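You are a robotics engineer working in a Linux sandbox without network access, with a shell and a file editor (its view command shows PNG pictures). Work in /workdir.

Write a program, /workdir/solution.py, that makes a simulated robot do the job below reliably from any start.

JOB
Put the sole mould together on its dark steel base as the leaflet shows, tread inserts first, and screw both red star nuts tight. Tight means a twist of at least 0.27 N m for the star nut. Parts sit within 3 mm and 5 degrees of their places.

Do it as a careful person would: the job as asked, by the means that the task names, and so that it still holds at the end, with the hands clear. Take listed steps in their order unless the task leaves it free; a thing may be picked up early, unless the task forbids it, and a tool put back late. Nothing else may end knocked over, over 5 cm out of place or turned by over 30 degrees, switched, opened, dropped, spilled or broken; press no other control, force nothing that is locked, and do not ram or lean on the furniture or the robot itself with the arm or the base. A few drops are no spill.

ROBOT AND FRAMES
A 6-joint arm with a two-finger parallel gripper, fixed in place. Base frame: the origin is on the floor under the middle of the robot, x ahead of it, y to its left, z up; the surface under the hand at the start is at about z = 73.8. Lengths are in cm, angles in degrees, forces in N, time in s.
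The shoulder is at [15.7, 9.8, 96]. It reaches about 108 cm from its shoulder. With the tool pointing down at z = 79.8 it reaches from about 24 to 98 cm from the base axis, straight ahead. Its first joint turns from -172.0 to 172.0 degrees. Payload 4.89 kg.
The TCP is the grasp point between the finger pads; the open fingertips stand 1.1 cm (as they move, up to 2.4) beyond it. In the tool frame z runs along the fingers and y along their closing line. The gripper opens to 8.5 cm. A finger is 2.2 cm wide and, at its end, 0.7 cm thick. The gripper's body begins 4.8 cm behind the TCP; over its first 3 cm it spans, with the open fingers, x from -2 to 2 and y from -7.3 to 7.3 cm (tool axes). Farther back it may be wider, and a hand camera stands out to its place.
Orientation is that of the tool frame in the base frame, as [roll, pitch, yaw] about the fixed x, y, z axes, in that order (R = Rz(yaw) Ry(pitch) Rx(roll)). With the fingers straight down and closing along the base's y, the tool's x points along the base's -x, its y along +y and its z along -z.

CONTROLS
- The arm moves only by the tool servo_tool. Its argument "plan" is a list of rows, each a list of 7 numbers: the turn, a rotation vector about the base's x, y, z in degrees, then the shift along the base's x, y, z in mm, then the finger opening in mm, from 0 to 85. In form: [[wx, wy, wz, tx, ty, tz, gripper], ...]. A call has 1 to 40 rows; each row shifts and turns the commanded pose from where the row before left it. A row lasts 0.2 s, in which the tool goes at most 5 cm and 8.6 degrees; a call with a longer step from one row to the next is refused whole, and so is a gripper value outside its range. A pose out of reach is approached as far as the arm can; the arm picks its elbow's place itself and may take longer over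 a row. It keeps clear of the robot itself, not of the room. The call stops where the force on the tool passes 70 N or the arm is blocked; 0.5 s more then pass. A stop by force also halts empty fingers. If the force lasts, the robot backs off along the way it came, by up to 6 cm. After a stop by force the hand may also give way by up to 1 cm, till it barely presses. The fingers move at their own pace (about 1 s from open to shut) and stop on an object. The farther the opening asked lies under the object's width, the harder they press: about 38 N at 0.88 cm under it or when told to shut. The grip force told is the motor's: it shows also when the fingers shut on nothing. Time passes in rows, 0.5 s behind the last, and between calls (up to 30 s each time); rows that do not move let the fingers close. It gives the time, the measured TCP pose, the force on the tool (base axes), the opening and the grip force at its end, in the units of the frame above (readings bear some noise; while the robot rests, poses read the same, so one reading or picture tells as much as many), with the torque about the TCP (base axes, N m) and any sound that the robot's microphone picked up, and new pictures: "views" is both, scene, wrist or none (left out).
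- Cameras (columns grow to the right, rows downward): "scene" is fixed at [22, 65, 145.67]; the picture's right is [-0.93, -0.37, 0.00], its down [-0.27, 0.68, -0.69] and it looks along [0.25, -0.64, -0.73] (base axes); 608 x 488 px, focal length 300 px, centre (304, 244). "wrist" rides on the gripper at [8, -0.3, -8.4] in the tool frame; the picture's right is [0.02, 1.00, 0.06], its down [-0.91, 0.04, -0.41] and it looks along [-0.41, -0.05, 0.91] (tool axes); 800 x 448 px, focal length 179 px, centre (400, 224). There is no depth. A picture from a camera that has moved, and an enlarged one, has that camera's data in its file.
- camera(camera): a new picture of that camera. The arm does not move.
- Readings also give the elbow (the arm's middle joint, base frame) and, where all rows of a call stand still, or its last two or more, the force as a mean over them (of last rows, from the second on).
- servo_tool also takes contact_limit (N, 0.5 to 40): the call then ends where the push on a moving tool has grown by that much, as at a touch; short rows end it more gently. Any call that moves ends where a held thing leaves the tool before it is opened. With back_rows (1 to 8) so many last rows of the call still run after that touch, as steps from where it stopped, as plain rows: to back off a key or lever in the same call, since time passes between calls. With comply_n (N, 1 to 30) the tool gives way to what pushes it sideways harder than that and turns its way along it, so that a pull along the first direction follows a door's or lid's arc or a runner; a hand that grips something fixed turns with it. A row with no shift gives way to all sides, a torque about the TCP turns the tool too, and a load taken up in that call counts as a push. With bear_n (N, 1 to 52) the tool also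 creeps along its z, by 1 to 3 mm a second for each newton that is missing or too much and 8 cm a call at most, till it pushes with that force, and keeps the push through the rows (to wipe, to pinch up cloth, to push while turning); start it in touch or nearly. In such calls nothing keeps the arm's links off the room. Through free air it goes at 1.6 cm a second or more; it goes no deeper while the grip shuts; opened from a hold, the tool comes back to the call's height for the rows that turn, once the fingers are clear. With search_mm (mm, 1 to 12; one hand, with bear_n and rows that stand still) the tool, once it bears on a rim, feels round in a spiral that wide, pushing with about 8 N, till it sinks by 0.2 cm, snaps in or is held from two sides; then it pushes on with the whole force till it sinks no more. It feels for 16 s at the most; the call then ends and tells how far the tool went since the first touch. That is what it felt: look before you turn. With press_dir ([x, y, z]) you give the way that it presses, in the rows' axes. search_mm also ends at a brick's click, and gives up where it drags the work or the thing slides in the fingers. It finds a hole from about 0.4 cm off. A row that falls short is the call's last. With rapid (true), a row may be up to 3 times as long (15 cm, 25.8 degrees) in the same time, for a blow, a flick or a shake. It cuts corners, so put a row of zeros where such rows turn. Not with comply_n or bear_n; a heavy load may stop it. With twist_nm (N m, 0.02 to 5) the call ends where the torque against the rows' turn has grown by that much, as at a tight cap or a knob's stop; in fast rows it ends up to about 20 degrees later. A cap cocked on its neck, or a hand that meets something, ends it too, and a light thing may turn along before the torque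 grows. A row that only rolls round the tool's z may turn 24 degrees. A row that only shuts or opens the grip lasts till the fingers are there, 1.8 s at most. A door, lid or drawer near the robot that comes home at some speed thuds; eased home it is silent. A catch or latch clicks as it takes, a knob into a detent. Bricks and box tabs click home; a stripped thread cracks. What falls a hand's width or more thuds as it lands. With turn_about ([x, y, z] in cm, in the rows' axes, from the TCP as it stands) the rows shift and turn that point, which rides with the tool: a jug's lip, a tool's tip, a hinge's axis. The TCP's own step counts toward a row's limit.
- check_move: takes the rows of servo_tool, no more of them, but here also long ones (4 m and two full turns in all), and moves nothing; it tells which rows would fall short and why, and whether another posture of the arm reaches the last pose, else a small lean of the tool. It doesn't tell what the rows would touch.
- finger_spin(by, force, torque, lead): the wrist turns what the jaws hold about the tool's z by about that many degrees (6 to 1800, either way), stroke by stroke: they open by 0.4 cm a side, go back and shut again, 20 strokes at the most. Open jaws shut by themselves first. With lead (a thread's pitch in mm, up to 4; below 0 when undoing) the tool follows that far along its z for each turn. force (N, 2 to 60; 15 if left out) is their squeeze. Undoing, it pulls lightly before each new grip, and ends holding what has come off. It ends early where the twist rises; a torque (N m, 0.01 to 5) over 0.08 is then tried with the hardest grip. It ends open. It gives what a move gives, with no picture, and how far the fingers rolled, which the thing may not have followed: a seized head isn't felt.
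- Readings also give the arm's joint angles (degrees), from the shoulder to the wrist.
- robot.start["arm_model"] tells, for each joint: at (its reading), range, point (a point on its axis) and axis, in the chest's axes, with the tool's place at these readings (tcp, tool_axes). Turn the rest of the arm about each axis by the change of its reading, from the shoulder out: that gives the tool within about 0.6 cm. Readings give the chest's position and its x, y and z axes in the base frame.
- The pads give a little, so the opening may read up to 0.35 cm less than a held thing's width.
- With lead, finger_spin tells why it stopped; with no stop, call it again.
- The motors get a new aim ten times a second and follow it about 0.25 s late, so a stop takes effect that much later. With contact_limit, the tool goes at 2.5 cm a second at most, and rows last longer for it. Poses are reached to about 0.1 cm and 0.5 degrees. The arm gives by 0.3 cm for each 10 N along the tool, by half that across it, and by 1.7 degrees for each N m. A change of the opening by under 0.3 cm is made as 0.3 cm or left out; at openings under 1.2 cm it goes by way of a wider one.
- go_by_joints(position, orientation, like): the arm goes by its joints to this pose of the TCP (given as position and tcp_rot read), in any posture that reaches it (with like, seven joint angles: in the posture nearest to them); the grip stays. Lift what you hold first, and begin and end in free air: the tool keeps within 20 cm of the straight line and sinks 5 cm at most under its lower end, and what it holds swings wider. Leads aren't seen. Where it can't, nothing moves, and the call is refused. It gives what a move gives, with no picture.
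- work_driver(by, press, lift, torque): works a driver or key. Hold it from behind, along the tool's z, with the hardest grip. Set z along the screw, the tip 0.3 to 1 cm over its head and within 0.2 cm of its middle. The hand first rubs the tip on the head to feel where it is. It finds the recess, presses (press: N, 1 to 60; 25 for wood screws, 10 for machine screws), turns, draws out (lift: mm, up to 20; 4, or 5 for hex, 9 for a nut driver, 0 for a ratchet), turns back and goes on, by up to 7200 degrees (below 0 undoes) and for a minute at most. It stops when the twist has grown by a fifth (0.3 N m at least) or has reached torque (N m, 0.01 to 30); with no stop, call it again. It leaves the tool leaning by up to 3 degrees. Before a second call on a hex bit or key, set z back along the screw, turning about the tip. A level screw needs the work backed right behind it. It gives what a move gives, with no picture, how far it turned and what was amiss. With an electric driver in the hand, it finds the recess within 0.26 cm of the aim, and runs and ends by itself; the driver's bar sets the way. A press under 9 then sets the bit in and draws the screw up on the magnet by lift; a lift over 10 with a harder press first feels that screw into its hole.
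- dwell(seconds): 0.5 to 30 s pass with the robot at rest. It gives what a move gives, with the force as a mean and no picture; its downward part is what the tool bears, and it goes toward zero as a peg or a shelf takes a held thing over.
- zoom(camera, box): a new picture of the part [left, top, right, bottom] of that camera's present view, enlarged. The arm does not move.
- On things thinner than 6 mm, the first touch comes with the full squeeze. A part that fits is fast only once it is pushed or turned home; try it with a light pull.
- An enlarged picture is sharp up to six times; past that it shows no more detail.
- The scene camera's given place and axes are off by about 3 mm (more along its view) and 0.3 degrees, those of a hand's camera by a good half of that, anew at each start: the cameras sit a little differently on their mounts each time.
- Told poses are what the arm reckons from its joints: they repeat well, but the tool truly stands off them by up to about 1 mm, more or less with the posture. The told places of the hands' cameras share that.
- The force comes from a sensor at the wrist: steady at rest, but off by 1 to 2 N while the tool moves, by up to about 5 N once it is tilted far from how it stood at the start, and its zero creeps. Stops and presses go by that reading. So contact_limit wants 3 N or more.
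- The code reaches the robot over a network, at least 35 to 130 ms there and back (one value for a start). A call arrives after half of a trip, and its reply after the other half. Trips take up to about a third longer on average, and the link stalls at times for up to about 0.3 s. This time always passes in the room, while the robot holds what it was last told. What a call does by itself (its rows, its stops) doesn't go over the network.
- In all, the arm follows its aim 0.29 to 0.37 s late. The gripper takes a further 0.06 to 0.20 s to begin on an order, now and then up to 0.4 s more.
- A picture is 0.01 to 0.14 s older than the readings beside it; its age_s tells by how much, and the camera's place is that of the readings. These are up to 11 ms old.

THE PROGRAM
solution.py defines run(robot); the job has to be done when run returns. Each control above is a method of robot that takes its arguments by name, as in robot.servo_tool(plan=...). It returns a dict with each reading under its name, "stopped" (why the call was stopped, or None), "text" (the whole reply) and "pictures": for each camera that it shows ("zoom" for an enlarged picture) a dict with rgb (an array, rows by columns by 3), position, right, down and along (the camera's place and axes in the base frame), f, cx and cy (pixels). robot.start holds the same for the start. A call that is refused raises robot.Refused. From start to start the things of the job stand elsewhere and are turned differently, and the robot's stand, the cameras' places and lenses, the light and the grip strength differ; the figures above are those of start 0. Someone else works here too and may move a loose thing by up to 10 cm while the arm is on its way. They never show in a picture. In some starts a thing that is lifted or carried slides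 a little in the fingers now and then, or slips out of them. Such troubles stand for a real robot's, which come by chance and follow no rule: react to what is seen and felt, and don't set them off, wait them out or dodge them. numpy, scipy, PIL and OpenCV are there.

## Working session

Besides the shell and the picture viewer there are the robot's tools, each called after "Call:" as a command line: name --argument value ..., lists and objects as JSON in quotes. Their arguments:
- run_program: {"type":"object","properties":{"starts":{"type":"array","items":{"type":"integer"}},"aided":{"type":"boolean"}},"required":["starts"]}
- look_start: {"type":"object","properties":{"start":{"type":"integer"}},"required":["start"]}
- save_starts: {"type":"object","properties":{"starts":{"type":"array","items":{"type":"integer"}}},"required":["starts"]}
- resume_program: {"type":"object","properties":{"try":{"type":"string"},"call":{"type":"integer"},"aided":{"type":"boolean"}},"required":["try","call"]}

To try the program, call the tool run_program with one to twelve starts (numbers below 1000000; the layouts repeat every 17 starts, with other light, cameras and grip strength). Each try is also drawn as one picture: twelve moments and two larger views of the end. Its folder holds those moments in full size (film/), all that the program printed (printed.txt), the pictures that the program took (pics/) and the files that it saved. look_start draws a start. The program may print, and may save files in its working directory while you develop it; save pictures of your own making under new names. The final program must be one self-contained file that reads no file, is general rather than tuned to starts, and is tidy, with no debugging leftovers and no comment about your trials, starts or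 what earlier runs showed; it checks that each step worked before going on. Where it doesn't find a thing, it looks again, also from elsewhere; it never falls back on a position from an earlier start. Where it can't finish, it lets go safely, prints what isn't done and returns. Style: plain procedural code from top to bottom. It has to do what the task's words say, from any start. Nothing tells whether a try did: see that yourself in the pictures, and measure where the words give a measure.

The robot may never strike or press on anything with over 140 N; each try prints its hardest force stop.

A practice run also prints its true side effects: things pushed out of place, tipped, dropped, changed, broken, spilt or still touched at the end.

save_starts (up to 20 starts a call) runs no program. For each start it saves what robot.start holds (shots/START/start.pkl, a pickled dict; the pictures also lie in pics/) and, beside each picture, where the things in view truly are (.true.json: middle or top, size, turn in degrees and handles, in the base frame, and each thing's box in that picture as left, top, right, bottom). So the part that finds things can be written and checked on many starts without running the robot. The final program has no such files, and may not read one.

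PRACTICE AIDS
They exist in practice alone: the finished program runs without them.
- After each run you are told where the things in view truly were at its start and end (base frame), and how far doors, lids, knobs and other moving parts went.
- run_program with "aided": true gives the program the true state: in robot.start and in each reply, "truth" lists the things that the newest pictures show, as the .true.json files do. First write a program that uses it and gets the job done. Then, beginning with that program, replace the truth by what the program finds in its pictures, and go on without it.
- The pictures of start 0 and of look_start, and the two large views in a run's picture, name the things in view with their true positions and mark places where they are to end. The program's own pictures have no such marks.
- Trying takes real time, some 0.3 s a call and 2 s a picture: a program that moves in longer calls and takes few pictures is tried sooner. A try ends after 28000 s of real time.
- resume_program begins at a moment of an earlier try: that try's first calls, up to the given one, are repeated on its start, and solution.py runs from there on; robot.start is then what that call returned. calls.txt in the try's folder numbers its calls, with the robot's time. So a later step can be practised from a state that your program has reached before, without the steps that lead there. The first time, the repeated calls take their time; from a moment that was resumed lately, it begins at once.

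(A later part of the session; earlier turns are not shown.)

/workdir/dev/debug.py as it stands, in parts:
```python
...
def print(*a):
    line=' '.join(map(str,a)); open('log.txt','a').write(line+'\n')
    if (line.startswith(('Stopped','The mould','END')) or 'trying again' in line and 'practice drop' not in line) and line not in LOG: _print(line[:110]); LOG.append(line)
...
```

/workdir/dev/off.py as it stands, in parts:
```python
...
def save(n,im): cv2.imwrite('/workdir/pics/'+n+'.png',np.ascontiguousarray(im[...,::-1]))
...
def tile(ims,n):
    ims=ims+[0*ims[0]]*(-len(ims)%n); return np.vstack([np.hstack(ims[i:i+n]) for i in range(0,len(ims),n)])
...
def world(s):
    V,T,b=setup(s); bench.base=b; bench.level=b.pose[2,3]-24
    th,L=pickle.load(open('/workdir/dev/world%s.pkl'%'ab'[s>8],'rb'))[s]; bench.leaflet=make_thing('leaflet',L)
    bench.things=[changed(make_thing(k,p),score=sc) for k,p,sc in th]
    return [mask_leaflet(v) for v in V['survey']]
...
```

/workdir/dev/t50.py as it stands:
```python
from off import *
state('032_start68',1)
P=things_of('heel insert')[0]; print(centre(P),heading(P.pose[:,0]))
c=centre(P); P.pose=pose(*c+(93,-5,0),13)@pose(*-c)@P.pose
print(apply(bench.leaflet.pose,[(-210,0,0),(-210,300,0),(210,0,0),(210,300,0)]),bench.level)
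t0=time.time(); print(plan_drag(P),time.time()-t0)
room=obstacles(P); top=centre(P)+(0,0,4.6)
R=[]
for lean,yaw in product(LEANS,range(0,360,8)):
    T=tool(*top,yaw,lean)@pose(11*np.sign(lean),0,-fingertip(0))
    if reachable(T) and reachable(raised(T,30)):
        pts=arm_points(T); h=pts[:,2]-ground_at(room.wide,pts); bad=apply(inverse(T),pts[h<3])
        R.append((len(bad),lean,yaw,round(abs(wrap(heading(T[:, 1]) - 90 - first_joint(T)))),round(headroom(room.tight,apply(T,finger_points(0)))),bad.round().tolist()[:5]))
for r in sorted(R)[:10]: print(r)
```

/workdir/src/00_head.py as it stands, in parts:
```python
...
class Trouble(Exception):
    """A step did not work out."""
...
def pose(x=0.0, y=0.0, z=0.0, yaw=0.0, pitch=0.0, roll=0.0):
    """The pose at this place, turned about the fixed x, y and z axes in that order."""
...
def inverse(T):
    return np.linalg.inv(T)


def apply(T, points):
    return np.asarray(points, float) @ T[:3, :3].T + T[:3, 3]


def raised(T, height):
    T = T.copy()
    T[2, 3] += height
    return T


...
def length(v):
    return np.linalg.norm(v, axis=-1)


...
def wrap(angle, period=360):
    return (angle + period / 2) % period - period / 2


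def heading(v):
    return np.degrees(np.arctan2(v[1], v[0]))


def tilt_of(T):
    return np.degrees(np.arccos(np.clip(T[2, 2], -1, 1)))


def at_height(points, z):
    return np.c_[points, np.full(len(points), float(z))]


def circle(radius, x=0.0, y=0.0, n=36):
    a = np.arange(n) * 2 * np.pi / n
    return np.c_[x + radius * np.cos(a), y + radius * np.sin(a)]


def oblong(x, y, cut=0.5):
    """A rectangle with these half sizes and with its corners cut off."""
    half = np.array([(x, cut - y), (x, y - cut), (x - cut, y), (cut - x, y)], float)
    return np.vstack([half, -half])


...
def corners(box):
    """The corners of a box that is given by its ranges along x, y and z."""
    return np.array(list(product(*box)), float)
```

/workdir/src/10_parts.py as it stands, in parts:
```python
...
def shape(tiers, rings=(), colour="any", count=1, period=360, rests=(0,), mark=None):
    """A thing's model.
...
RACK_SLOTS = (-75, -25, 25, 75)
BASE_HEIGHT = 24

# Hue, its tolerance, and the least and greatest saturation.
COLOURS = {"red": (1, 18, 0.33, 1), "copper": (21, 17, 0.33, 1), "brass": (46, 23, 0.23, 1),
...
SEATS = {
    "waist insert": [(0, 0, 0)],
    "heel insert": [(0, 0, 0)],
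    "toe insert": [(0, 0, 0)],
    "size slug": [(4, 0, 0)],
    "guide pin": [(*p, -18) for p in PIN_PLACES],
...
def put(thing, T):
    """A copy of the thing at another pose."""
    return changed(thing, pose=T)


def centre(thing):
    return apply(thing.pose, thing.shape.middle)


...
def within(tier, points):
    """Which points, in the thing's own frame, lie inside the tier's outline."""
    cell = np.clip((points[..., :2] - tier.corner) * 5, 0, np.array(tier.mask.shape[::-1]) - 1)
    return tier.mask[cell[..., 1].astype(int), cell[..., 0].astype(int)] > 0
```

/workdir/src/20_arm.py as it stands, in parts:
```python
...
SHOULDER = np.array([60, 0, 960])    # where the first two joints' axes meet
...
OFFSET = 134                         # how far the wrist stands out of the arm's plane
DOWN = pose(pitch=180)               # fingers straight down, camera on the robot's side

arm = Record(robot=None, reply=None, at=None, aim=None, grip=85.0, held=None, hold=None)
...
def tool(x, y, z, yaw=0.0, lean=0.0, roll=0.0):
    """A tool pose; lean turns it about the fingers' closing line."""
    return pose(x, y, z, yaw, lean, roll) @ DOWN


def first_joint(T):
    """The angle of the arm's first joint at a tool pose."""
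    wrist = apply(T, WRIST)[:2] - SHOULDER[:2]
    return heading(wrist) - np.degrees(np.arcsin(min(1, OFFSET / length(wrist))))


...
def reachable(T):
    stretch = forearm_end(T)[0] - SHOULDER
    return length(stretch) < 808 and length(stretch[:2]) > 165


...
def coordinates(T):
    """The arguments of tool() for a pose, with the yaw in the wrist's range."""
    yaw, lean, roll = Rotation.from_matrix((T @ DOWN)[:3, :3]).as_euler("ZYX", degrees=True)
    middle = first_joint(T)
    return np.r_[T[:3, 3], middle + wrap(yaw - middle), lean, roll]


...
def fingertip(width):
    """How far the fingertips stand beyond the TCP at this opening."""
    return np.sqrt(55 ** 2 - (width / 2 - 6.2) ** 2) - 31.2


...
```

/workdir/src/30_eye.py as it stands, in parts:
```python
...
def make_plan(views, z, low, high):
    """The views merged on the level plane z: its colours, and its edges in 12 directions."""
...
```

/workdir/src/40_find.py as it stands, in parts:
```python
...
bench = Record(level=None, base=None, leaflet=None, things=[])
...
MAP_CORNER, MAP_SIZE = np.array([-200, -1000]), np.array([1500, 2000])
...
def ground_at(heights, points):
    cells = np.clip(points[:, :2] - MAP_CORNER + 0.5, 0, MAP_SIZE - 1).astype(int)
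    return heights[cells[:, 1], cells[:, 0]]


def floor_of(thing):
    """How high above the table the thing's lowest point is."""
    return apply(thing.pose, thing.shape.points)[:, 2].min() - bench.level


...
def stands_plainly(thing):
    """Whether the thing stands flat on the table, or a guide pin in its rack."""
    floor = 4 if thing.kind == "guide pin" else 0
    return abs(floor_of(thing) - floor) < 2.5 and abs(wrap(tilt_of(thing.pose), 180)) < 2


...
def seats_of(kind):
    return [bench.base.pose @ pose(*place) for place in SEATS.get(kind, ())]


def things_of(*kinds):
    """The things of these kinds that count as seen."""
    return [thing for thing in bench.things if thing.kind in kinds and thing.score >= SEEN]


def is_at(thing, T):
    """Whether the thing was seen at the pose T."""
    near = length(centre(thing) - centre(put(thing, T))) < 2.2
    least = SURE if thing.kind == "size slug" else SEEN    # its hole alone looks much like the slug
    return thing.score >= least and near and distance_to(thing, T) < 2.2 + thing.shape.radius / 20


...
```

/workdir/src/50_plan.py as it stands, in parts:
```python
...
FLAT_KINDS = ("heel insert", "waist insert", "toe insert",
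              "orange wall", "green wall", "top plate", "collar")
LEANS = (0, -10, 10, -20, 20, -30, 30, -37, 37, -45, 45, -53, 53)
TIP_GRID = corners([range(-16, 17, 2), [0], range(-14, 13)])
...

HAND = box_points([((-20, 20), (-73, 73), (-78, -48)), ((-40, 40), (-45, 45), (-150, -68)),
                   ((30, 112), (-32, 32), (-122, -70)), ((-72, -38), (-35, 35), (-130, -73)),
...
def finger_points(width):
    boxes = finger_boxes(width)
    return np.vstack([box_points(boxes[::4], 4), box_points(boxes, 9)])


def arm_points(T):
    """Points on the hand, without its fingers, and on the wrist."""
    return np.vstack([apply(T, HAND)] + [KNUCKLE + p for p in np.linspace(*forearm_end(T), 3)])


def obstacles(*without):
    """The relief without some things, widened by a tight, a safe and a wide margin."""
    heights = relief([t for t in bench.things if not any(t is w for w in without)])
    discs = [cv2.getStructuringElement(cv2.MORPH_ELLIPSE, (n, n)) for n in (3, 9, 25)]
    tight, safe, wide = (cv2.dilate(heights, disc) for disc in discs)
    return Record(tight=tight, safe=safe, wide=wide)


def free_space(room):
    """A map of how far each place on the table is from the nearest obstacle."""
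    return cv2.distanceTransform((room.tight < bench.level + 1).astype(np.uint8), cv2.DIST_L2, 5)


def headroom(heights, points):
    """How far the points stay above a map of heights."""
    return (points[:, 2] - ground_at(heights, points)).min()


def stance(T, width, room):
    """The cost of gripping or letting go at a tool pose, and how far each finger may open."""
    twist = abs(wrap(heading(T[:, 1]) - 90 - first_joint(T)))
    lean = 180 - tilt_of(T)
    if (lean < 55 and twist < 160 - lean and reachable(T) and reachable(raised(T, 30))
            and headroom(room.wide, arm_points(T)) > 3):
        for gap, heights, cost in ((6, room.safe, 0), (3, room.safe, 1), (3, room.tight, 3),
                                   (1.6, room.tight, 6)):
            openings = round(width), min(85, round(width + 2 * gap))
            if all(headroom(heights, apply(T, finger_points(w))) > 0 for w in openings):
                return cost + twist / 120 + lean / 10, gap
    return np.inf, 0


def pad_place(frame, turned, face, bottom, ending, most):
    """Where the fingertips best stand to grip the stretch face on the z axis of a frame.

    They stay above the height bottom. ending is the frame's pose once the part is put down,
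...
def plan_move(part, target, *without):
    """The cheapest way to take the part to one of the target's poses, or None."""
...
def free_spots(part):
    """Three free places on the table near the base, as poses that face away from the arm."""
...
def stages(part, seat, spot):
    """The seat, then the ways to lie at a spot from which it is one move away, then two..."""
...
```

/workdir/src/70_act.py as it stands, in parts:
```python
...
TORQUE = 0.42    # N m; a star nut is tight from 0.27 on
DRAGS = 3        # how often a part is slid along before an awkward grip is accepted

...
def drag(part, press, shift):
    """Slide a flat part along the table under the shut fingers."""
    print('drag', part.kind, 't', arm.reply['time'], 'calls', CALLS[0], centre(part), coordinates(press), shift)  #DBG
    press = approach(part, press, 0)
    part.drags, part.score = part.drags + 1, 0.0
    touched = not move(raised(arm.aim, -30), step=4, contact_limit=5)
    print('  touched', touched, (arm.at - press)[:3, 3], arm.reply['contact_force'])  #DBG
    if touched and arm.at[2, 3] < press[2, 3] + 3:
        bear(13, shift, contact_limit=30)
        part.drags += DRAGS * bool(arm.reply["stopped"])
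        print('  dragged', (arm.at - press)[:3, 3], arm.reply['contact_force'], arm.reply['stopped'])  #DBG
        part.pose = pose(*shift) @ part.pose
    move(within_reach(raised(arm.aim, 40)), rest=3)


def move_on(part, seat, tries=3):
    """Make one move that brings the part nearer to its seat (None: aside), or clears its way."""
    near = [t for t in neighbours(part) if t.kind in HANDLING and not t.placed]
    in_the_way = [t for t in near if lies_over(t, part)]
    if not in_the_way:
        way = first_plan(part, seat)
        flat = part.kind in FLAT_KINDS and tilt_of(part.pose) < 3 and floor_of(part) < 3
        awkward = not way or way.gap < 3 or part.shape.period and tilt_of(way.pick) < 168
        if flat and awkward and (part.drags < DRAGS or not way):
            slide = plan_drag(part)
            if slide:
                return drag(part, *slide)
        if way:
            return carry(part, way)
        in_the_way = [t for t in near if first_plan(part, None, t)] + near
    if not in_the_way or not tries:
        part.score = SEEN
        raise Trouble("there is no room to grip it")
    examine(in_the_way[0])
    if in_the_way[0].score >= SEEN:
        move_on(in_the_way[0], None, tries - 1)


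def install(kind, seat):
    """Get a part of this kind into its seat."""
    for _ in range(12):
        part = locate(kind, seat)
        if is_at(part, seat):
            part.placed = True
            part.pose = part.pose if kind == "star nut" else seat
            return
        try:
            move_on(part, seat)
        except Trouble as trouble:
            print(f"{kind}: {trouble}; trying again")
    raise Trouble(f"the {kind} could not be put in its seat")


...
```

```bash
cd /workdir/dev && cat > t51.py <<'E'
from off import *
import off,builtins
def examine(p): p.score=max(p.score,.9)
def carry(part,way):
    c=coordinates(way.pick); out.append(f'{part.kind}:{int(way.target.how.depth==0)} lean {c[4]:.0f} gap {way.gap}'); part.pose=way.goal; part.score=.9
def drag(w,press,shift):
    out.append(f'drag {length(shift):.0f} lean {coordinates(press)[4:].round()}'); w.pose=pose(*shift)@w.pose; w.drags+=1
off.carry=carry; off.drag=drag; off.examine=off.recover=examine
KINDS=sys.argv[1].split(','); N=int(sys.argv[2]); n=bad=0
for s in map(int,sys.argv[3:]):
    world(s); orig=[put(t,t.pose) for t in bench.things]
    for ki,kind in enumerate(SEATS):
        if not any(k in kind for k in KINDS): continue
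        for i in range(N):
            rng=np.random.default_rng([s,ki,i]); bench.things=[put(t,t.pose) for t in orig]
            for k in list(SEATS)[:ki]:
                for t,S in zip(things_of(k),seats_of(k)): t.pose,t.placed=S,True
            P=things_of(kind)[i%len(things_of(kind))]; room=obstacles(P); c=centre(P)
            for _ in range(50):
                T=pose(*c+pose(yaw=rng.uniform(0,360))[:3,0]*rng.uniform(50,100),rng.uniform(-15,15))@pose(*-c)@raised(P.pose,-floor_of(P))
                if ground_at(room.safe,apply(T,np.vstack([P.shape.points,P.shape.middle]))).max()<bench.level+1: break
            P.pose=T; c=centre(P); out=[]; seat=seats_of(kind)[0]; n+=1; t0=time.time()
            try:
                for _ in range(10):
                    if is_at(P,seat): break
                    move_on(P,seat)
                else: raise Trouble('loop')
                if any('insert' in o and abs(int(o.split()[-3]))>10 for o in out): print('awkward',s,kind,i,c[:2].round(),out,flush=True)
            except Trouble as e:
                bad+=1; print('FAIL',s,kind,i,c[:2].round(),'r',round(length((c-SHOULDER)[:2])),'leaf',apply(pose(roll=60)@inverse(bench.leaflet.pose),c)[:2].round(),e,out[:4],round(time.time()-t0),flush=True)
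print(bad,'of',n)
E
(timeout 570 python t51.py insert,slug 6 0 1 2 3 4 5 6 7 > /tmp/a.txt 2>&1 & timeout 570 python t51.py insert,slug 6 8 9 10 11 12 13 14 15 16 > /tmp/b.txt 2>&1; wait); cat /tmp/a.txt /tmp/b.txt | cut -c1-220
```

```text
FAIL 0 heel insert 0 [992. 244.] r 963 leaf [-265.  149.] loop ['drag 35 lean [45. -0.]', 'drag 35 lean [37.  0.]', 'drag 35 lean [37.  0.]', 'drag 35 lean [37.  0.]'] 126
FAIL 0 heel insert 1 [1001.  228.] r 968 leaf [-251.  160.] there is no room to grip it [] 15
FAIL 0 heel insert 2 [983. 300.] r 970 leaf [-320.  132.] loop ['drag 35 lean [30.  0.]', 'drag 35 lean [37.  0.]', 'drag 35 lean [37.  0.]', 'drag 35 lean [37.  0.]'] 131
FAIL 0 heel insert 3 [993. 225.] r 960 leaf [-247.  152.] there is no room to grip it [] 15
FAIL 0 heel insert 4 [952. 328.] r 951 leaf [-343.   98.] loop ['drag 70 lean [-30.  -0.]', 'drag 35 lean [37.  0.]', 'drag 35 lean [37.  0.]', 'drag 35 lean [37.  0.]'] 141
FAIL 0 heel insert 5 [997. 312.] r 987 leaf [-334.  144.] loop ['drag 35 lean [-20.   0.]', 'drag 35 lean [37.  0.]', 'drag 35 lean [37.  0.]', 'drag 35 lean [37.  0.]'] 132
FAIL 12 size slug 5 [ 867. -317.] r 867 leaf [234.  33.] there is no room to grip it [] 22
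FAIL 15 heel insert 0 [ 956. -411.] r 986 leaf [324. 120.] loop ['drag 35 lean [-30.  -0.]', 'drag 35 lean [30.  0.]', 'drag 35 lean [30.  0.]', 'drag 35 lean [30.  0.]'] 145
FAIL 15 heel insert 1 [ 932. -436.] r 975 leaf [349.  96.] loop ['drag 35 lean [-20.   0.]', 'drag 35 lean [-30.  -0.]', 'drag 35 lean [30.  0.]', 'drag 35 lean [30.  0.]'] 145
```

```bash
cd /workdir && cp -r src src_v035 && python - <<'E'
import re
def rep(f,a,b):
    s=open(f).read(); assert s.count(a)==1,(f,a,s.count(a)); open(f,'w').write(s.replace(a,b))
def fn(f,name,new):
    s=open(f).read(); m=re.search(r'(?ms)^def %s\(.*?(?=^\n\n|\Z)'%name,s); open(f,'w').write(s[:m.start()]+new.lstrip('\n')+s[m.end():])
P='src/50_plan.py'
rep(P,'((-20, 20), (-73, 73), (-78, -48))','((-20, 20), (-45, 45), (-78, -48))')
fn(P,'stance','''
def stance(T, width, room):
    """The cost of gripping or letting go at a tool pose, and how far each finger may open."""
    twist = abs(wrap(heading(T[:, 1]) - 90 - first_joint(T)))
    lean = 180 - tilt_of(T)
    if lean >= 55 or twist >= 160 - lean or not (reachable(T) and reachable(raised(T, 30))):
        return np.inf, 0
    points = arm_points(T)
    if headroom(room.safe, points) > 3:
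        cramped = headroom(room.wide, points) <= 3
        for gap, heights, cost in ((6, room.safe, 0), (3, room.safe, 1), (3, room.tight, 3),
                                   (1.6, room.tight, 6)):
            openings = round(width), min(85, round(width + 2 * gap))
            if all(headroom(heights, apply(T, finger_points(w))) > 0 for w in openings):
                return cost + 10 * cramped + twist / 120 + lean / 10, gap
    return np.inf, 0
''')
fn(P,'plan_drag','''
def is_handy(part, way):
    """Whether a way grips a flat part with room to spare, and nearly upright unless it is round."""
    return bool(way) and way.gap >= 3 and (not part.shape.period or tilt_of(way.pick) > 168)


def presses(part, room):
    """The best tool poses in which the shut fingers press on a flat part, at or near its middle."""
    top = np.r_[centre(part)[:2], apply(part.pose, part.shape.points)[:, 2].max()]
    for offsets in ([np.zeros(3)], at_height(circle(13, n=8), 0)):
        spots = [top + offset for offset in offsets
                 if within(part.shape.body, apply(inverse(part.pose), top + 1.4 * offset))]
        tools = [tool(*spot, yaw, lean) @ pose(11 * np.sign(lean), 0, -fingertip(0))
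                 for spot, lean, yaw in product(spots, range(-50, 51, 5), range(0, 360, 8))]
        costs = np.array([stance(T, 0, room)[0] for T in tools])
        if (costs < np.inf).any():
            return [tools[i] for i in np.argsort(costs)[:60] if costs[i] < np.inf]
    return []


def plan_drag(part):
    """Where to press on a flat part, and by what shift to slide it; None if no slide helps.

    The slide ends where the part can be gripped, or else freer and nearer to the arm.
    """
    room = obstacles(part)
    space, points = free_space(room), apply(part.pose, part.shape.points)
    shifts = at_height(np.vstack([(0, 0)] + [circle(r) for r in (25, 50, 80, 120)]), 0)
    gaps = np.array([[ground_at(space, points + share * shift).min()
                      for share in np.linspace(0, 1, 12)] for shift in shifts])
    ends = centre(part) + shifts
    merits = (np.minimum(gaps[:, -1], 50) - 0.3 * length(ends - centre(bench.base))
              - np.maximum(length((ends - SHOULDER)[:, :2]), UPRIGHT_REACH))
    clear = (gaps[:, 1:].min(1) > min(gaps[0, 0] - 0.5, 8)) & (gaps[:, 3:].min(1) > 0)
    tools, aside = presses(part, room), next(stages(part, None, next(free_spots(part))))
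    fallback = None
    for i in [i for i in np.argsort(-merits) if i and clear[i]][:60]:
        path = [pose(*share * shifts[i]) for share in (1, 0.75, 0.5, 0.25)]
        press = next((T for T in tools if all(stance(S @ T, 0, room)[1] for S in path)), None)
        if press is None:
            continue
        if is_handy(part, plan_move(put(part, path[0] @ part.pose), aside, part)):
            return press, shifts[i]
        if not fallback and merits[i] > merits[0] + 3:
            fallback = press, shifts[i]
    return fallback
''')
rep('src/20_arm.py',"DOWN = pose(pitch=180) ","UPRIGHT_REACH = 880                  # how far out the upright tool gets with ease\nDOWN = pose(pitch=180) ")
rep('src/70_act.py','''        awkward = not way or way.gap < 3 or part.shape.period and tilt_of(way.pick) < 168
        if flat and awkward and (part.drags < DRAGS or not way):
''','''        if flat and not is_handy(part, way) and (part.drags < DRAGS or not way):
''')
E
cd dev && sed -i 's/^            P.pose=T; c=centre(P); out/            if os.environ.get("FAR") and length((centre(put(P,T))-SHOULDER)[:2])<830: continue\n&/' t51.py && python t50.py | head -12; (FAR=1 timeout 540 python t51.py insert,slug 6 0 1 2 3 4 5 6 7 > /tmp/a.txt 2>&1 & FAR=1 timeout 540 python t51.py insert,slug 6 15 12 8 9 10 11 13 14 16 > /tmp/b.txt 2>&1; wait); cat /tmp/a.txt /tmp/b.txt | cut -c1-220
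```

```text
[942.52 257.93 742.29] 9.808738807415065
[[ 837.88  209.45  742.62]
 [ 986.44  188.7  1002.42]
 [ 779.77 -206.51  742.62]
 [ 928.33 -227.26 1002.42]] 737.6173141955359
(array([[  -0.87,    0.  ,    0.5 , 1033.32],
       [   0.  ,    1.  ,    0.  ,  252.93],
       [  -0.5 ,    0.  ,   -0.87,  772.7 ],
       [   0.  ,    0.  ,    0.  ,    1.  ]]), array([-49.24,   8.68,   0.  ])) 3.334298610687256
(0, -37, 352, 17, 9, [])
(0, 37, 176, 167, 9, [])
(0, 45, 168, 157, 9, [])
awkward 6 toe insert 1 [1015. -217.] ['drag 80 lean [-20.   0.]', 'drag 25 lean [-0.  0.]', 'drag 25 lean [-0.  0.]', 'toe insert:0 lean 30 gap 6']
awkward 6 toe insert 2 [1028. -181.] ['drag 120 lean [-20.   0.]', 'drag 25 lean [-0.  0.]', 'drag 25 lean [-0.  0.]', 'toe insert:0 lean -30 gap 3']
awkward 6 toe insert 3 [1025. -174.] ['drag 120 lean [-30.   0.]', 'drag 25 lean [-0.  0.]', 'drag 25 lean [-0.  0.]', 'toe insert:0 lean -20 gap 6']
awkward 6 toe insert 5 [ 938. -255.] ['drag 50 lean [-5. -0.]', 'drag 25 lean [-0.  0.]', 'drag 25 lean [-0.  0.]', 'toe insert:0 lean -20 gap 6']
0 of 38
FAIL 12 size slug 5 [ 867. -317.] r 867 leaf [234.  33.] there is no room to grip it [] 22
1 of 45
```

```bash
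cd /workdir && python - <<'E'
def rep(f,a,b):
    s=open(f).read(); assert s.count(a)==1,(f,a,s.count(a)); open(f,'w').write(s.replace(a,b))
P='src/50_plan.py'
rep(P,'def plan_drag(part):','def plan_drag(part, seat):')
rep(P,'tools, aside = presses(part, room), next(stages(part, None, next(free_spots(part))))','tools, target = presses(part, room), next(stages(part, seat, next(free_spots(part))))')
rep(P,'part.pose), aside, part))','part.pose), target, part))')
rep(P,'The slide ends where the part can be gripped, or else freer and nearer to the arm.','The slide ends where the part can be taken to its seat, or else freer and nearer to the arm.')
rep('src/70_act.py','plan_drag(part)','plan_drag(part, seat)')
E
cd dev; (timeout 570 python t51.py insert,slug 6 6 0 1 2 3 4 5 7 > /tmp/a.txt 2>&1 & timeout 570 python t51.py insert,slug 6 15 12 8 9 10 11 13 14 16 > /tmp/b.txt 2>&1; wait); cat /tmp/a.txt /tmp/b.txt | cut -c1-220
```

```text
0 of 192
FAIL 15 heel insert 0 [ 956. -411.] r 986 leaf [324. 120.] there is no room to grip it ['drag 80 lean [-30.  -0.]', 'orange wall:1 lean -0 gap 6'] 56
awkward 15 heel insert 1 [ 932. -436.] ['drag 80 lean [-20.   0.]', 'heel insert:0 lean -30 gap 3']
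FAIL 15 heel insert 2 [ 954. -430.] r 992 leaf [343. 118.] there is no room to grip it ['drag 80 lean [-25.   0.]', 'orange wall:1 lean -0 gap 6'] 47
FAIL 15 heel insert 4 [ 994. -347.] r 996 leaf [260. 158.] there is no room to grip it ['drag 80 lean [45.  0.]', 'drag 50 lean [-15.   0.]', 'orange wall:1 lean -0 gap 6'] 63
FAIL 15 heel insert 5 [ 995. -376.] r 1007 leaf [289. 158.] there is no room to grip it ['drag 80 lean [40.  0.]', 'drag 25 lean [-30.  -0.]', 'orange wall:1 lean -0 gap 6'] 61
FAIL 12 size slug 5 [ 867. -317.] r 867 leaf [234.  33.] there is no room to grip it [] 22
FAIL 16 size slug 3 [736. 168.] r 696 leaf [-189.  -16.] there is no room to grip it [] 24
6 of 216
```

```bash
cd /workdir && python - <<'E'
def rep(f,a,b):
    s=open(f).read(); assert s.count(a)==1,(f,a,s.count(a)); open(f,'w').write(s.replace(a,b))
P='src/50_plan.py'
rep(P,'def plan_drag(part, seat):','''def ways_out(part, space, shifts):
    """How far a part has still to slide round obstacles after each shift, to lie free in reach."""
    steps = np.arange(-250, 251, 5)
    grid, size = corners([steps, steps, [0]]), (len(steps), len(steps))
    gaps = np.min([ground_at(space, grid + p) for p in apply(part.pose, part.shape.points)], 0)
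    radii = length((centre(part) + grid - SHOULDER)[:, :2])
    reached, distances = ((gaps > 30) & (radii < UPRIGHT_REACH)).reshape(size), np.zeros(size)
    for _ in steps:
        distances += 5 * ~reached
        reached = ndimage.binary_dilation(reached, mask=(gaps > 9).reshape(size))
    return ndimage.map_coordinates(distances, (shifts[:, :2].T - steps[0]) / 5, order=0)


def plan_drag(part, seat):''')
rep(P,'''              - np.maximum(length((ends - SHOULDER)[:, :2]), UPRIGHT_REACH))
''','''              - 1.5 * ways_out(part, space, shifts))
''')
E
cd dev; (timeout 570 python t51.py insert,slug 6 6 0 1 2 3 4 5 7 > /tmp/a.txt 2>&1 & timeout 570 python t51.py insert,slug 6 15 12 8 9 10 11 13 14 16 > /tmp/b.txt 2>&1; wait); cat /tmp/a.txt /tmp/b.txt | cut -c1-220
```

```text
awkward 0 heel insert 1 [1001.  228.] ['drag 120 lean [-35.   0.]', 'drag 120 lean [-35.   0.]', 'drag 120 lean [-35.   0.]', 'heel insert:0 lean -20 gap 6']
awkward 0 heel insert 3 [993. 225.] ['drag 120 lean [-35.   0.]', 'drag 80 lean [-30.  -0.]', 'drag 120 lean [-30.  -0.]', 'heel insert:0 lean -20 gap 6']
awkward 0 heel insert 4 [952. 328.] ['drag 50 lean [-20.   0.]', 'drag 80 lean [-30.   0.]', 'drag 120 lean [-30.  -0.]', 'heel insert:0 lean -20 gap 6']
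0 of 192
awkward 15 heel insert 3 [ 982. -401.] ['drag 50 lean [35.  0.]', 'drag 120 lean [-15.   0.]', 'drag 80 lean [-20.   0.]', 'heel insert:1 lean -20 gap 6', 'heel insert:0 lean -0 gap 6']
awkward 15 heel insert 4 [ 994. -347.] ['drag 50 lean [45.  0.]', 'drag 120 lean [-20.   0.]', 'drag 120 lean [-20.   0.]', 'heel insert:1 lean -20 gap 6', 'heel insert:0 lean -0 gap 6']
awkward 15 heel insert 5 [ 995. -376.] ['drag 50 lean [40.  0.]', 'drag 120 lean [-20.   0.]', 'drag 120 lean [-20.   0.]', 'heel insert:1 lean -20 gap 6', 'heel insert:0 lean -0 gap 6']
FAIL 12 size slug 5 [ 867. -317.] r 867 leaf [234.  33.] there is no room to grip it [] 23
FAIL 16 size slug 3 [736. 168.] r 696 leaf [-189.  -16.] there is no room to grip it [] 23
2 of 216
```

```bash
cd /workdir/dev && cat > t52.py <<'E'
from off import *
ims=[]
for s in range(17):
    V=world(s); p=apply(inverse(bench.base.pose),np.vstack([apply(t.pose,t.shape.points) for t in bench.things])); print(s,p.min(0)[:2].round(),p.max(0)[:2].round(),end='; ')
    if s in (0,15,6,12):
        low=np.array([100,-900]); pl=make_plan(V,bench.level,low,np.array([1300,900])); im=pl.rgb.copy()
        q=apply(bench.base.pose,at_height(oblong(550,330)+(0,50),0))[:,:2]-low; cv2.polylines(im,[q.astype(np.int32)],True,(255,0,255),3)
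        ims.append(cv2.resize(np.ascontiguousarray(im.transpose(1,0,2)[::-1,::-1]),None,fx=.36,fy=.36,interpolation=cv2.INTER_AREA))
save('t',tile(ims,2))
E
python t52.py
```

```text
0 [-484. -202.] [518. 297.]; 1 [-557. -318.] [420. 247.]; 2 [-482. -242.] [509. 295.]; 3 [-529. -265.] [421. 353.]; 4 [-560. -280.] [475. 214.]; 5 [-523. -246.] [568. 225.]; 6 [-549. -291.] [482. 331.]; 7 [-484. -219.] [420. 213.]; 8 [-520. -231.] [558. 299.]; 9 [-555. -290.] [529. 341.]; 10 [-495. -266.] [445. 356.]; 11 [-567. -315.] [487. 398.]; 12 [-535. -209.] [518. 316.]; 13 [-567. -217.] [441. 272.]; 14 [-440. -284.] [537. 301.]; 15 [-570. -177.] [518. 294.]; 16 [-543. -219.] [475. 352.]; 
```

View /workdir/pics/t.png

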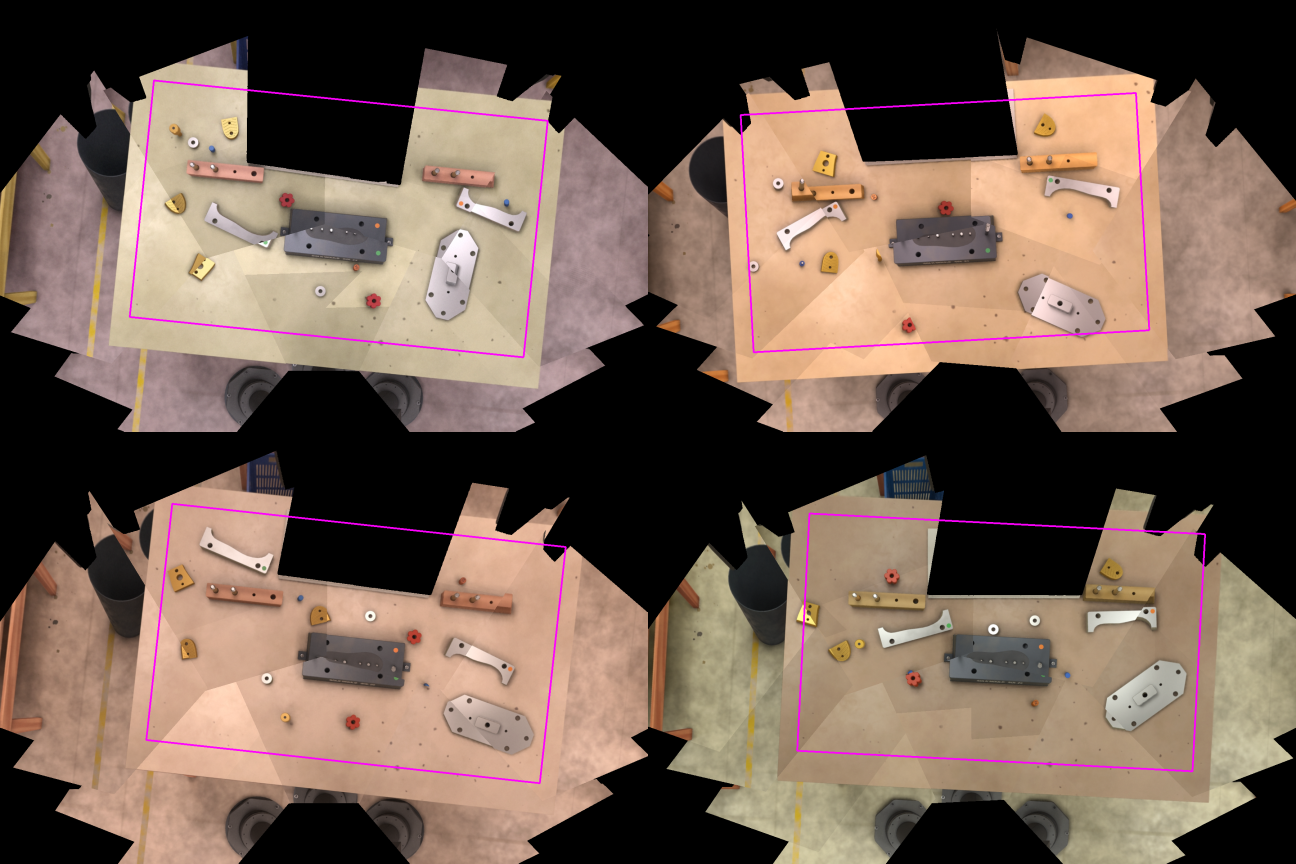

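```bash
cd /workdir && python - <<'E'
def rep(f,a,b):
    s=open(f).read(); assert s.count(a)==1,(f,a,s.count(a)); open(f,'w').write(s.replace(a,b))
P='src/50_plan.py'
rep('src/10_parts.py','BASE_HEIGHT = 24\n','BASE_HEIGHT = 24\nTABLE = oblong(595, 390) + (0, 35)    # its outline round the base, which is bolted to it\n')
rep(P,'''    """A map of how far each place on the table is from the nearest obstacle."""
    return cv2.distanceTransform((room.tight < bench.level + 1).astype(np.uint8), cv2.DIST_L2, 5)
''','''    """A map of how far each place on the table is from the nearest obstacle or edge."""
    outline = apply(bench.base.pose, at_height(TABLE, 0))[:, :2] - MAP_CORNER
    table = cv2.fillConvexPoly(np.zeros(MAP_SIZE[::-1], np.uint8), outline.astype(np.int32), 1)
    return cv2.distanceTransform(table * (room.tight < bench.level + 1), cv2.DIST_L2, 5)
''')
rep(P,'LEANS = (0,','SQUAT_KINDS = (*FLAT_KINDS, "size slug", "star nut")\nLEANS = (0,')
A='src/70_act.py'
rep(A,'''        flat = part.kind in FLAT_KINDS and tilt_of(part.pose) < 3 and floor_of(part) < 3
        if flat and not is_handy(part, way) and (part.drags < DRAGS or not way):
''','''        flat = part.kind in FLAT_KINDS and tilt_of(part.pose) < 3
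        awkward = not way or flat and not is_handy(part, way) and part.drags < DRAGS
        if awkward and part.kind in SQUAT_KINDS and stands_plainly(part):
''')
rep(A,'DRAGS = 3 ','DRAGS = 5 ')
rep(A,'for _ in range(12):','for _ in range(16):')
rep('src/40_find.py','abs(floor_of(thing) - floor) < 2.5 and','abs(floor_of(thing) - floor) < 3 and')
E
grep -n "Slide a flat\|press on a flat" src/*.py; sed -i 's/Slide a flat part/Slide a squat part/; s/press on a flat part/press on a part/' src/*.py
cd dev; sed -i "s/out.append(f'drag {length(shift):.0f} lean {coordinates(press)\[4:\].round()}')/out.append(f'drag {length(shift):.0f}@{coordinates(press)[4]:.0f}')/; s/if any('insert' in o and/if len(out)>3 or any('insert' in o and/" t51.py; (timeout 570 python t51.py insert,slug 6 6 0 1 2 3 4 5 7 > /tmp/a.txt 2>&1 & timeout 570 python t51.py insert,slug 6 15 12 16 8 9 10 11 13 14 > /tmp/b.txt 2>&1; wait); cat /tmp/a.txt /tmp/b.txt | cut -c1-220
```

```text
src/50_plan.py:247:    """The best tool poses in which the shut fingers press on a flat part, at or near its middle."""
src/50_plan.py:274:    """Where to press on a flat part, and by what shift to slide it; None if no slide helps.
src/70_act.py:201:    """Slide a flat part along the table under the shut fingers."""
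awkward 0 heel insert 0 [992. 244.] ['drag 120@-35', 'drag 120@-25', 'drag 120@-25', 'heel insert:0 lean -0 gap 6']
awkward 0 heel insert 1 [1001.  228.] ['drag 120@-35', 'drag 120@-35', 'drag 120@-35', 'drag 50@-0', 'heel insert:0 lean 0 gap 6']
awkward 0 heel insert 2 [983. 300.] ['drag 120@-30', 'drag 120@-30', 'drag 80@-10', 'heel insert:0 lean 0 gap 6']
awkward 0 heel insert 3 [993. 225.] ['drag 120@-35', 'drag 80@-30', 'drag 120@-30', 'drag 80@-15', 'heel insert:0 lean 0 gap 6']
awkward 0 heel insert 4 [952. 328.] ['drag 50@-20', 'drag 80@-30', 'drag 120@-30', 'drag 50@-5', 'heel insert:0 lean 0 gap 6']
awkward 0 heel insert 5 [997. 312.] ['drag 120@-30', 'drag 120@-30', 'drag 80@-10', 'heel insert:0 lean -0 gap 6']
0 of 192
awkward 15 waist insert 2 [841. 523.] ['waist insert:0 lean 20 gap 6']
awkward 15 waist insert 5 [839. 526.] ['waist insert:0 lean 20 gap 6']
awkward 15 heel insert 0 [ 956. -411.] ['drag 120@40', 'drag 120@-25', 'drag 80@-15', 'heel insert:0 lean -0 gap 6']
awkward 15 heel insert 2 [ 954. -430.] ['drag 120@-30', 'drag 120@-30', 'drag 80@-5', 'heel insert:0 lean -0 gap 6']
awkward 15 heel insert 3 [ 982. -401.] ['drag 50@35', 'drag 120@-15', 'drag 80@-20', 'drag 120@-20', 'heel insert:0 lean -0 gap 6']
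awkward 15 heel insert 4 [ 994. -347.] ['drag 50@45', 'drag 120@-20', 'drag 120@-20', 'drag 120@-20', 'heel insert:0 lean -0 gap 6']
awkward 15 heel insert 5 [ 995. -376.] ['drag 50@40', 'drag 120@-20', 'drag 120@-20', 'drag 120@-15', 'heel insert:0 lean -0 gap 6']
awkward 12 waist insert 0 [890. 494.] ['waist insert:0 lean -20 gap 6']
0 of 216
```

```bash
cd /workdir && ls && wc -l src/* solution.py && diff -r src src_v035 | head -400
```

```text
build.py
dev
lg.sh
mont.py
pics
runs
shots
solution.py
src
src_before_tidy
src_v035
start0
   111 src/00_head.py
   156 src/10_parts.py
   133 src/20_arm.py
   253 src/30_eye.py
   369 src/40_find.py
   339 src/50_plan.py
   154 src/60_look.py
   316 src/70_act.py
    52 src/80_run.py
  1807 solution.py
  3690 total
diff -r src/10_parts.py src_v035/10_parts.py
57d56
< TABLE = oblong(595, 390) + (0, 35)    # its outline round the base, which is bolted to it
diff -r src/20_arm.py src_v035/20_arm.py
6d5
< UPRIGHT_REACH = 880                  # how far out the upright tool gets with ease
diff -r src/40_find.py src_v035/40_find.py
111c111
<     return abs(floor_of(thing) - floor) < 3 and abs(wrap(tilt_of(thing.pose), 180)) < 2
---
>     return abs(floor_of(thing) - floor) < 2.5 and abs(wrap(tilt_of(thing.pose), 180)) < 2
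diff -r src/50_plan.py src_v035/50_plan.py
32d31
< SQUAT_KINDS = (*FLAT_KINDS, "size slug", "star nut")
46c45
< HAND = box_points([((-20, 20), (-45, 45), (-78, -48)), ((-40, 40), (-45, 45), (-150, -68)),
---
> HAND = box_points([((-20, 20), (-73, 73), (-78, -48)), ((-40, 40), (-45, 45), (-150, -68)),
72,75c71,72
<     """A map of how far each place on the table is from the nearest obstacle or edge."""
<     outline = apply(bench.base.pose, at_height(TABLE, 0))[:, :2] - MAP_CORNER
<     table = cv2.fillConvexPoly(np.zeros(MAP_SIZE[::-1], np.uint8), outline.astype(np.int32), 1)
<     return cv2.distanceTransform(table * (room.tight < bench.level + 1), cv2.DIST_L2, 5)
---
>     """A map of how far each place on the table is from the nearest obstacle."""
>     return cv2.distanceTransform((room.tight < bench.level + 1).astype(np.uint8), cv2.DIST_L2, 5)
87,91c84,85
<     if lean >= 55 or twist >= 160 - lean or not (reachable(T) and reachable(raised(T, 30))):
<         return np.inf, 0
<     points = arm_points(T)
<     if headroom(room.safe, points) > 3:
<         cramped = headroom(room.wide, points) <= 3
---
>     if (lean < 55 and twist < 160 - lean and reachable(T) and reachable(raised(T, 30))
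>             and headroom(room.wide, arm_points(T)) > 3):
96c90
<                 return cost + 10 * cramped + twist / 120 + lean / 10, gap
---
>                 return cost + twist / 120 + lean / 10, gap
241,277c235,236
< def is_handy(part, way):
<     """Whether a way grips a flat part with room to spare, and nearly upright unless it is round."""
<     return bool(way) and way.gap >= 3 and (not part.shape.period or tilt_of(way.pick) > 168)
< 
< 
< def presses(part, room):
<     """The best tool poses in which the shut fingers press on a part, at or near its middle."""
<     top = np.r_[centre(part)[:2], apply(part.pose, part.shape.points)[:, 2].max()]
<     for offsets in ([np.zeros(3)], at_height(circle(13, n=8), 0)):
<         spots = [top + offset for offset in offsets
<                  if within(part.shape.body, apply(inverse(part.pose), top + 1.4 * offset))]
<         tools = [tool(*spot, yaw, lean) @ pose(11 * np.sign(lean), 0, -fingertip(0))
<                  for spot, lean, yaw in product(spots, range(-50, 51, 5), range(0, 360, 8))]
<         costs = np.array([stance(T, 0, room)[0] for T in tools])
<         if (costs < np.inf).any():
<             return [tools[i] for i in np.argsort(costs)[:60] if costs[i] < np.inf]
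<     return []
< 
< 
< def ways_out(part, space, shifts):
<     """How far a part has still to slide round obstacles after each shift, to lie free in reach."""
<     steps = np.arange(-250, 251, 5)
<     grid, size = corners([steps, steps, [0]]), (len(steps), len(steps))
<     gaps = np.min([ground_at(space, grid + p) for p in apply(part.pose, part.shape.points)], 0)
<     radii = length((centre(part) + grid - SHOULDER)[:, :2])
<     reached, distances = ((gaps > 30) & (radii < UPRIGHT_REACH)).reshape(size), np.zeros(size)
<     for _ in steps:
<         distances += 5 * ~reached
<         reached = ndimage.binary_dilation(reached, mask=(gaps > 9).reshape(size))
<     return ndimage.map_coordinates(distances, (shifts[:, :2].T - steps[0]) / 5, order=0)
< 
< 
< def plan_drag(part, seat):
<     """Where to press on a part, and by what shift to slide it; None if no slide helps.
< 
<     The slide ends where the part can be taken to its seat, or else freer and nearer to the arm.
<     """
---
> def plan_drag(part):
>     """Where the shut fingers can press on a flat part, and the shift that frees it; or None."""
280,298c239,253
<     shifts = at_height(np.vstack([(0, 0)] + [circle(r) for r in (25, 50, 80, 120)]), 0)
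<     gaps = np.array([[ground_at(space, points + share * shift).min()
<                       for share in np.linspace(0, 1, 12)] for shift in shifts])
<     ends = centre(part) + shifts
<     merits = (np.minimum(gaps[:, -1], 50) - 0.3 * length(ends - centre(bench.base))
<               - 1.5 * ways_out(part, space, shifts))
<     clear = (gaps[:, 1:].min(1) > min(gaps[0, 0] - 0.5, 8)) & (gaps[:, 3:].min(1) > 0)
<     tools, target = presses(part, room), next(stages(part, seat, next(free_spots(part))))
<     fallback = None
<     for i in [i for i in np.argsort(-merits) if i and clear[i]][:60]:
<         path = [pose(*share * shifts[i]) for share in (1, 0.75, 0.5, 0.25)]
<         press = next((T for T in tools if all(stance(S @ T, 0, room)[1] for S in path)), None)
<         if press is None:
<             continue
<         if is_handy(part, plan_move(put(part, path[0] @ part.pose), target, part)):
<             return press, shifts[i]
<         if not fallback and merits[i] > merits[0] + 3:
<             fallback = press, shifts[i]
<     return fallback
---
>     top = np.r_[centre(part)[:2], points[:, 2].max()]
>     tools = [tool(*top, yaw, lean) @ pose(11 * np.sign(lean), 0, -fingertip(0))
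>              for lean, yaw in product(LEANS, range(0, 360, 8))]
>     costs = np.array([stance(T, 0, room)[0] for T in tools])
>     tools = [tools[i] for i in np.argsort(costs)[:30] if costs[i] < np.inf]
>     shifts = []
>     for shift in np.vstack([at_height(circle(r), 0) for r in (35, 70, 110)]):
>         gaps = [ground_at(space, points + share * shift).min() for share in np.linspace(0, 1, 12)]
>         if min(gaps[1:]) > min(gaps[0] - 0.5, 8) and min(gaps[3:]) > 0:
>             merit = min(gaps[-1], 50) - 0.3 * length(centre(part) + shift - centre(bench.base))
>             shifts.append((merit, shift))
>     for (_, shift), T in product(sorted(shifts, key=lambda s: -s[0]), tools):
>         if all(stance(pose(*share * shift) @ T, 0, room)[0] < np.inf for share in (1, 0.7, 0.4)):
>             return T, shift
>     return None
diff -r src/70_act.py src_v035/70_act.py
6c6
< DRAGS = 5        # how often a part is slid along before an awkward grip is accepted
---
> DRAGS = 3        # how often a part is slid along before an awkward grip is accepted
201c201
<     """Slide a squat part along the table under the shut fingers."""
---
>     """Slide a flat part along the table under the shut fingers."""
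221,224c221,224
<         flat = part.kind in FLAT_KINDS and tilt_of(part.pose) < 3
<         awkward = not way or flat and not is_handy(part, way) and part.drags < DRAGS
<         if awkward and part.kind in SQUAT_KINDS and stands_plainly(part):
<             slide = plan_drag(part, seat)
---
>         flat = part.kind in FLAT_KINDS and tilt_of(part.pose) < 3 and floor_of(part) < 3
>         awkward = not way or way.gap < 3 or part.shape.period and tilt_of(way.pick) < 168
>         if flat and awkward and (part.drags < DRAGS or not way):
>             slide = plan_drag(part)
240c240
<     for _ in range(16):
---
>     for _ in range(12):
```

```bash
cd /workdir && cat dev/t8.py && cat dev/t51.py && cat build.py
```

```text
from off import *
def examine(p): pass
def carry(part,way):
    c=coordinates(way.pick); e=coordinates(way.goal@inverse(way.hold)); i=int(way.target.how.depth==0)
    if i or abs(c[4:]).max()>1 or way.gap<3 or way.end_gap<3 or way.cost>14: out.append(f'{part.kind}:{i} lean {c[4]:.0f}/{c[5]:.0f}>{e[4]:.0f} gap {way.gap}/{way.end_gap} drop {way.drop:.1f} c {way.cost:.0f}')
    part.pose=way.goal; part.score=.9
def drag(w,press,shift):
    low=apply(press,finger_points(0)); low=low[low[:,2]<low[:,2].min()+.01].mean(0)-centre(w)
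    out.append(f'drag {w.kind} {shift[:2].round()} lean {coordinates(press)[4]:.0f} {low.round()}'); w.pose=pose(*shift)@w.pose; w.drags+=1
import off; off.carry=carry; off.drag=drag; off.examine=off.recover=examine
for s in map(int,sys.argv[1:]):
    world(s); t0=time.time(); out=[]
    [install(k,T) for k in SEATS for T in seats_of(k)]
    print(s,round(time.time()-t0),'; '.join(out))
from off import *
import off,builtins
def examine(p): p.score=max(p.score,.9)
def carry(part,way):
    c=coordinates(way.pick); out.append(f'{part.kind}:{int(way.target.how.depth==0)} lean {c[4]:.0f} gap {way.gap}'); part.pose=way.goal; part.score=.9
def drag(w,press,shift):
    out.append(f'drag {length(shift):.0f}@{coordinates(press)[4]:.0f}'); w.pose=pose(*shift)@w.pose; w.drags+=1
off.carry=carry; off.drag=drag; off.examine=off.recover=examine
KINDS=sys.argv[1].split(','); N=int(sys.argv[2]); n=bad=0
for s in map(int,sys.argv[3:]):
    world(s); orig=[put(t,t.pose) for t in bench.things]
    for ki,kind in enumerate(SEATS):
        if not any(k in kind for k in KINDS): continue
        for i in range(N):
            rng=np.random.default_rng([s,ki,i]); bench.things=[put(t,t.pose) for t in orig]
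            for k in list(SEATS)[:ki]:
                for t,S in zip(things_of(k),seats_of(k)): t.pose,t.placed=S,True
            P=things_of(kind)[i%len(things_of(kind))]; room=obstacles(P); c=centre(P)
            for _ in range(50):
                T=pose(*c+pose(yaw=rng.uniform(0,360))[:3,0]*rng.uniform(50,100),rng.uniform(-15,15))@pose(*-c)@raised(P.pose,-floor_of(P))
                if ground_at(room.safe,apply(T,np.vstack([P.shape.points,P.shape.middle]))).max()<bench.level+1: break
            if os.environ.get("FAR") and length((centre(put(P,T))-SHOULDER)[:2])<830: continue
            P.pose=T; c=centre(P); out=[]; seat=seats_of(kind)[0]; n+=1; t0=time.time()
            try:
                for _ in range(10):
                    if is_at(P,seat): break
                    move_on(P,seat)
                else: raise Trouble('loop')
                if len(out)>3 or any('insert' in o and abs(int(o.split()[-3]))>10 for o in out): print('awkward',s,kind,i,c[:2].round(),out,flush=True)
            except Trouble as e:
                bad+=1; print('FAIL',s,kind,i,c[:2].round(),'r',round(length((c-SHOULDER)[:2])),'leaf',apply(pose(roll=60)@inverse(bench.leaflet.pose),c)[:2].round(),e,out[:4],round(time.time()-t0),flush=True)
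print(bad,'of',n)
"""build.py            debug build;  build.py final  clean build;  build.py RUN STEP  resume build"""
import sys,glob,pickle,base64
s=''.join(open(f).read() for f in sorted(glob.glob('/workdir/src/*.py')))
if sys.argv[1:]==['final']: s=''.join(l for l in s.splitlines(True) if '#DBG' not in l)
else:
    s+=open('/workdir/dev/debug.py').read()
    import os
    if os.environ.get('DROPS'): s+='DROPS=dict(%s)\n'%os.environ['DROPS']
    if len(sys.argv)>2:
        b=open(glob.glob(f'/workdir/runs/{sys.argv[1]}/state{sys.argv[2]}.pkl')[0],'rb').read(); s+='STATE=%r\n'%base64.b64encode(b); print('call',pickle.loads(b)['calls'])
open('/workdir/solution.py','w').write(s); compile(s,'solution.py','exec')
```

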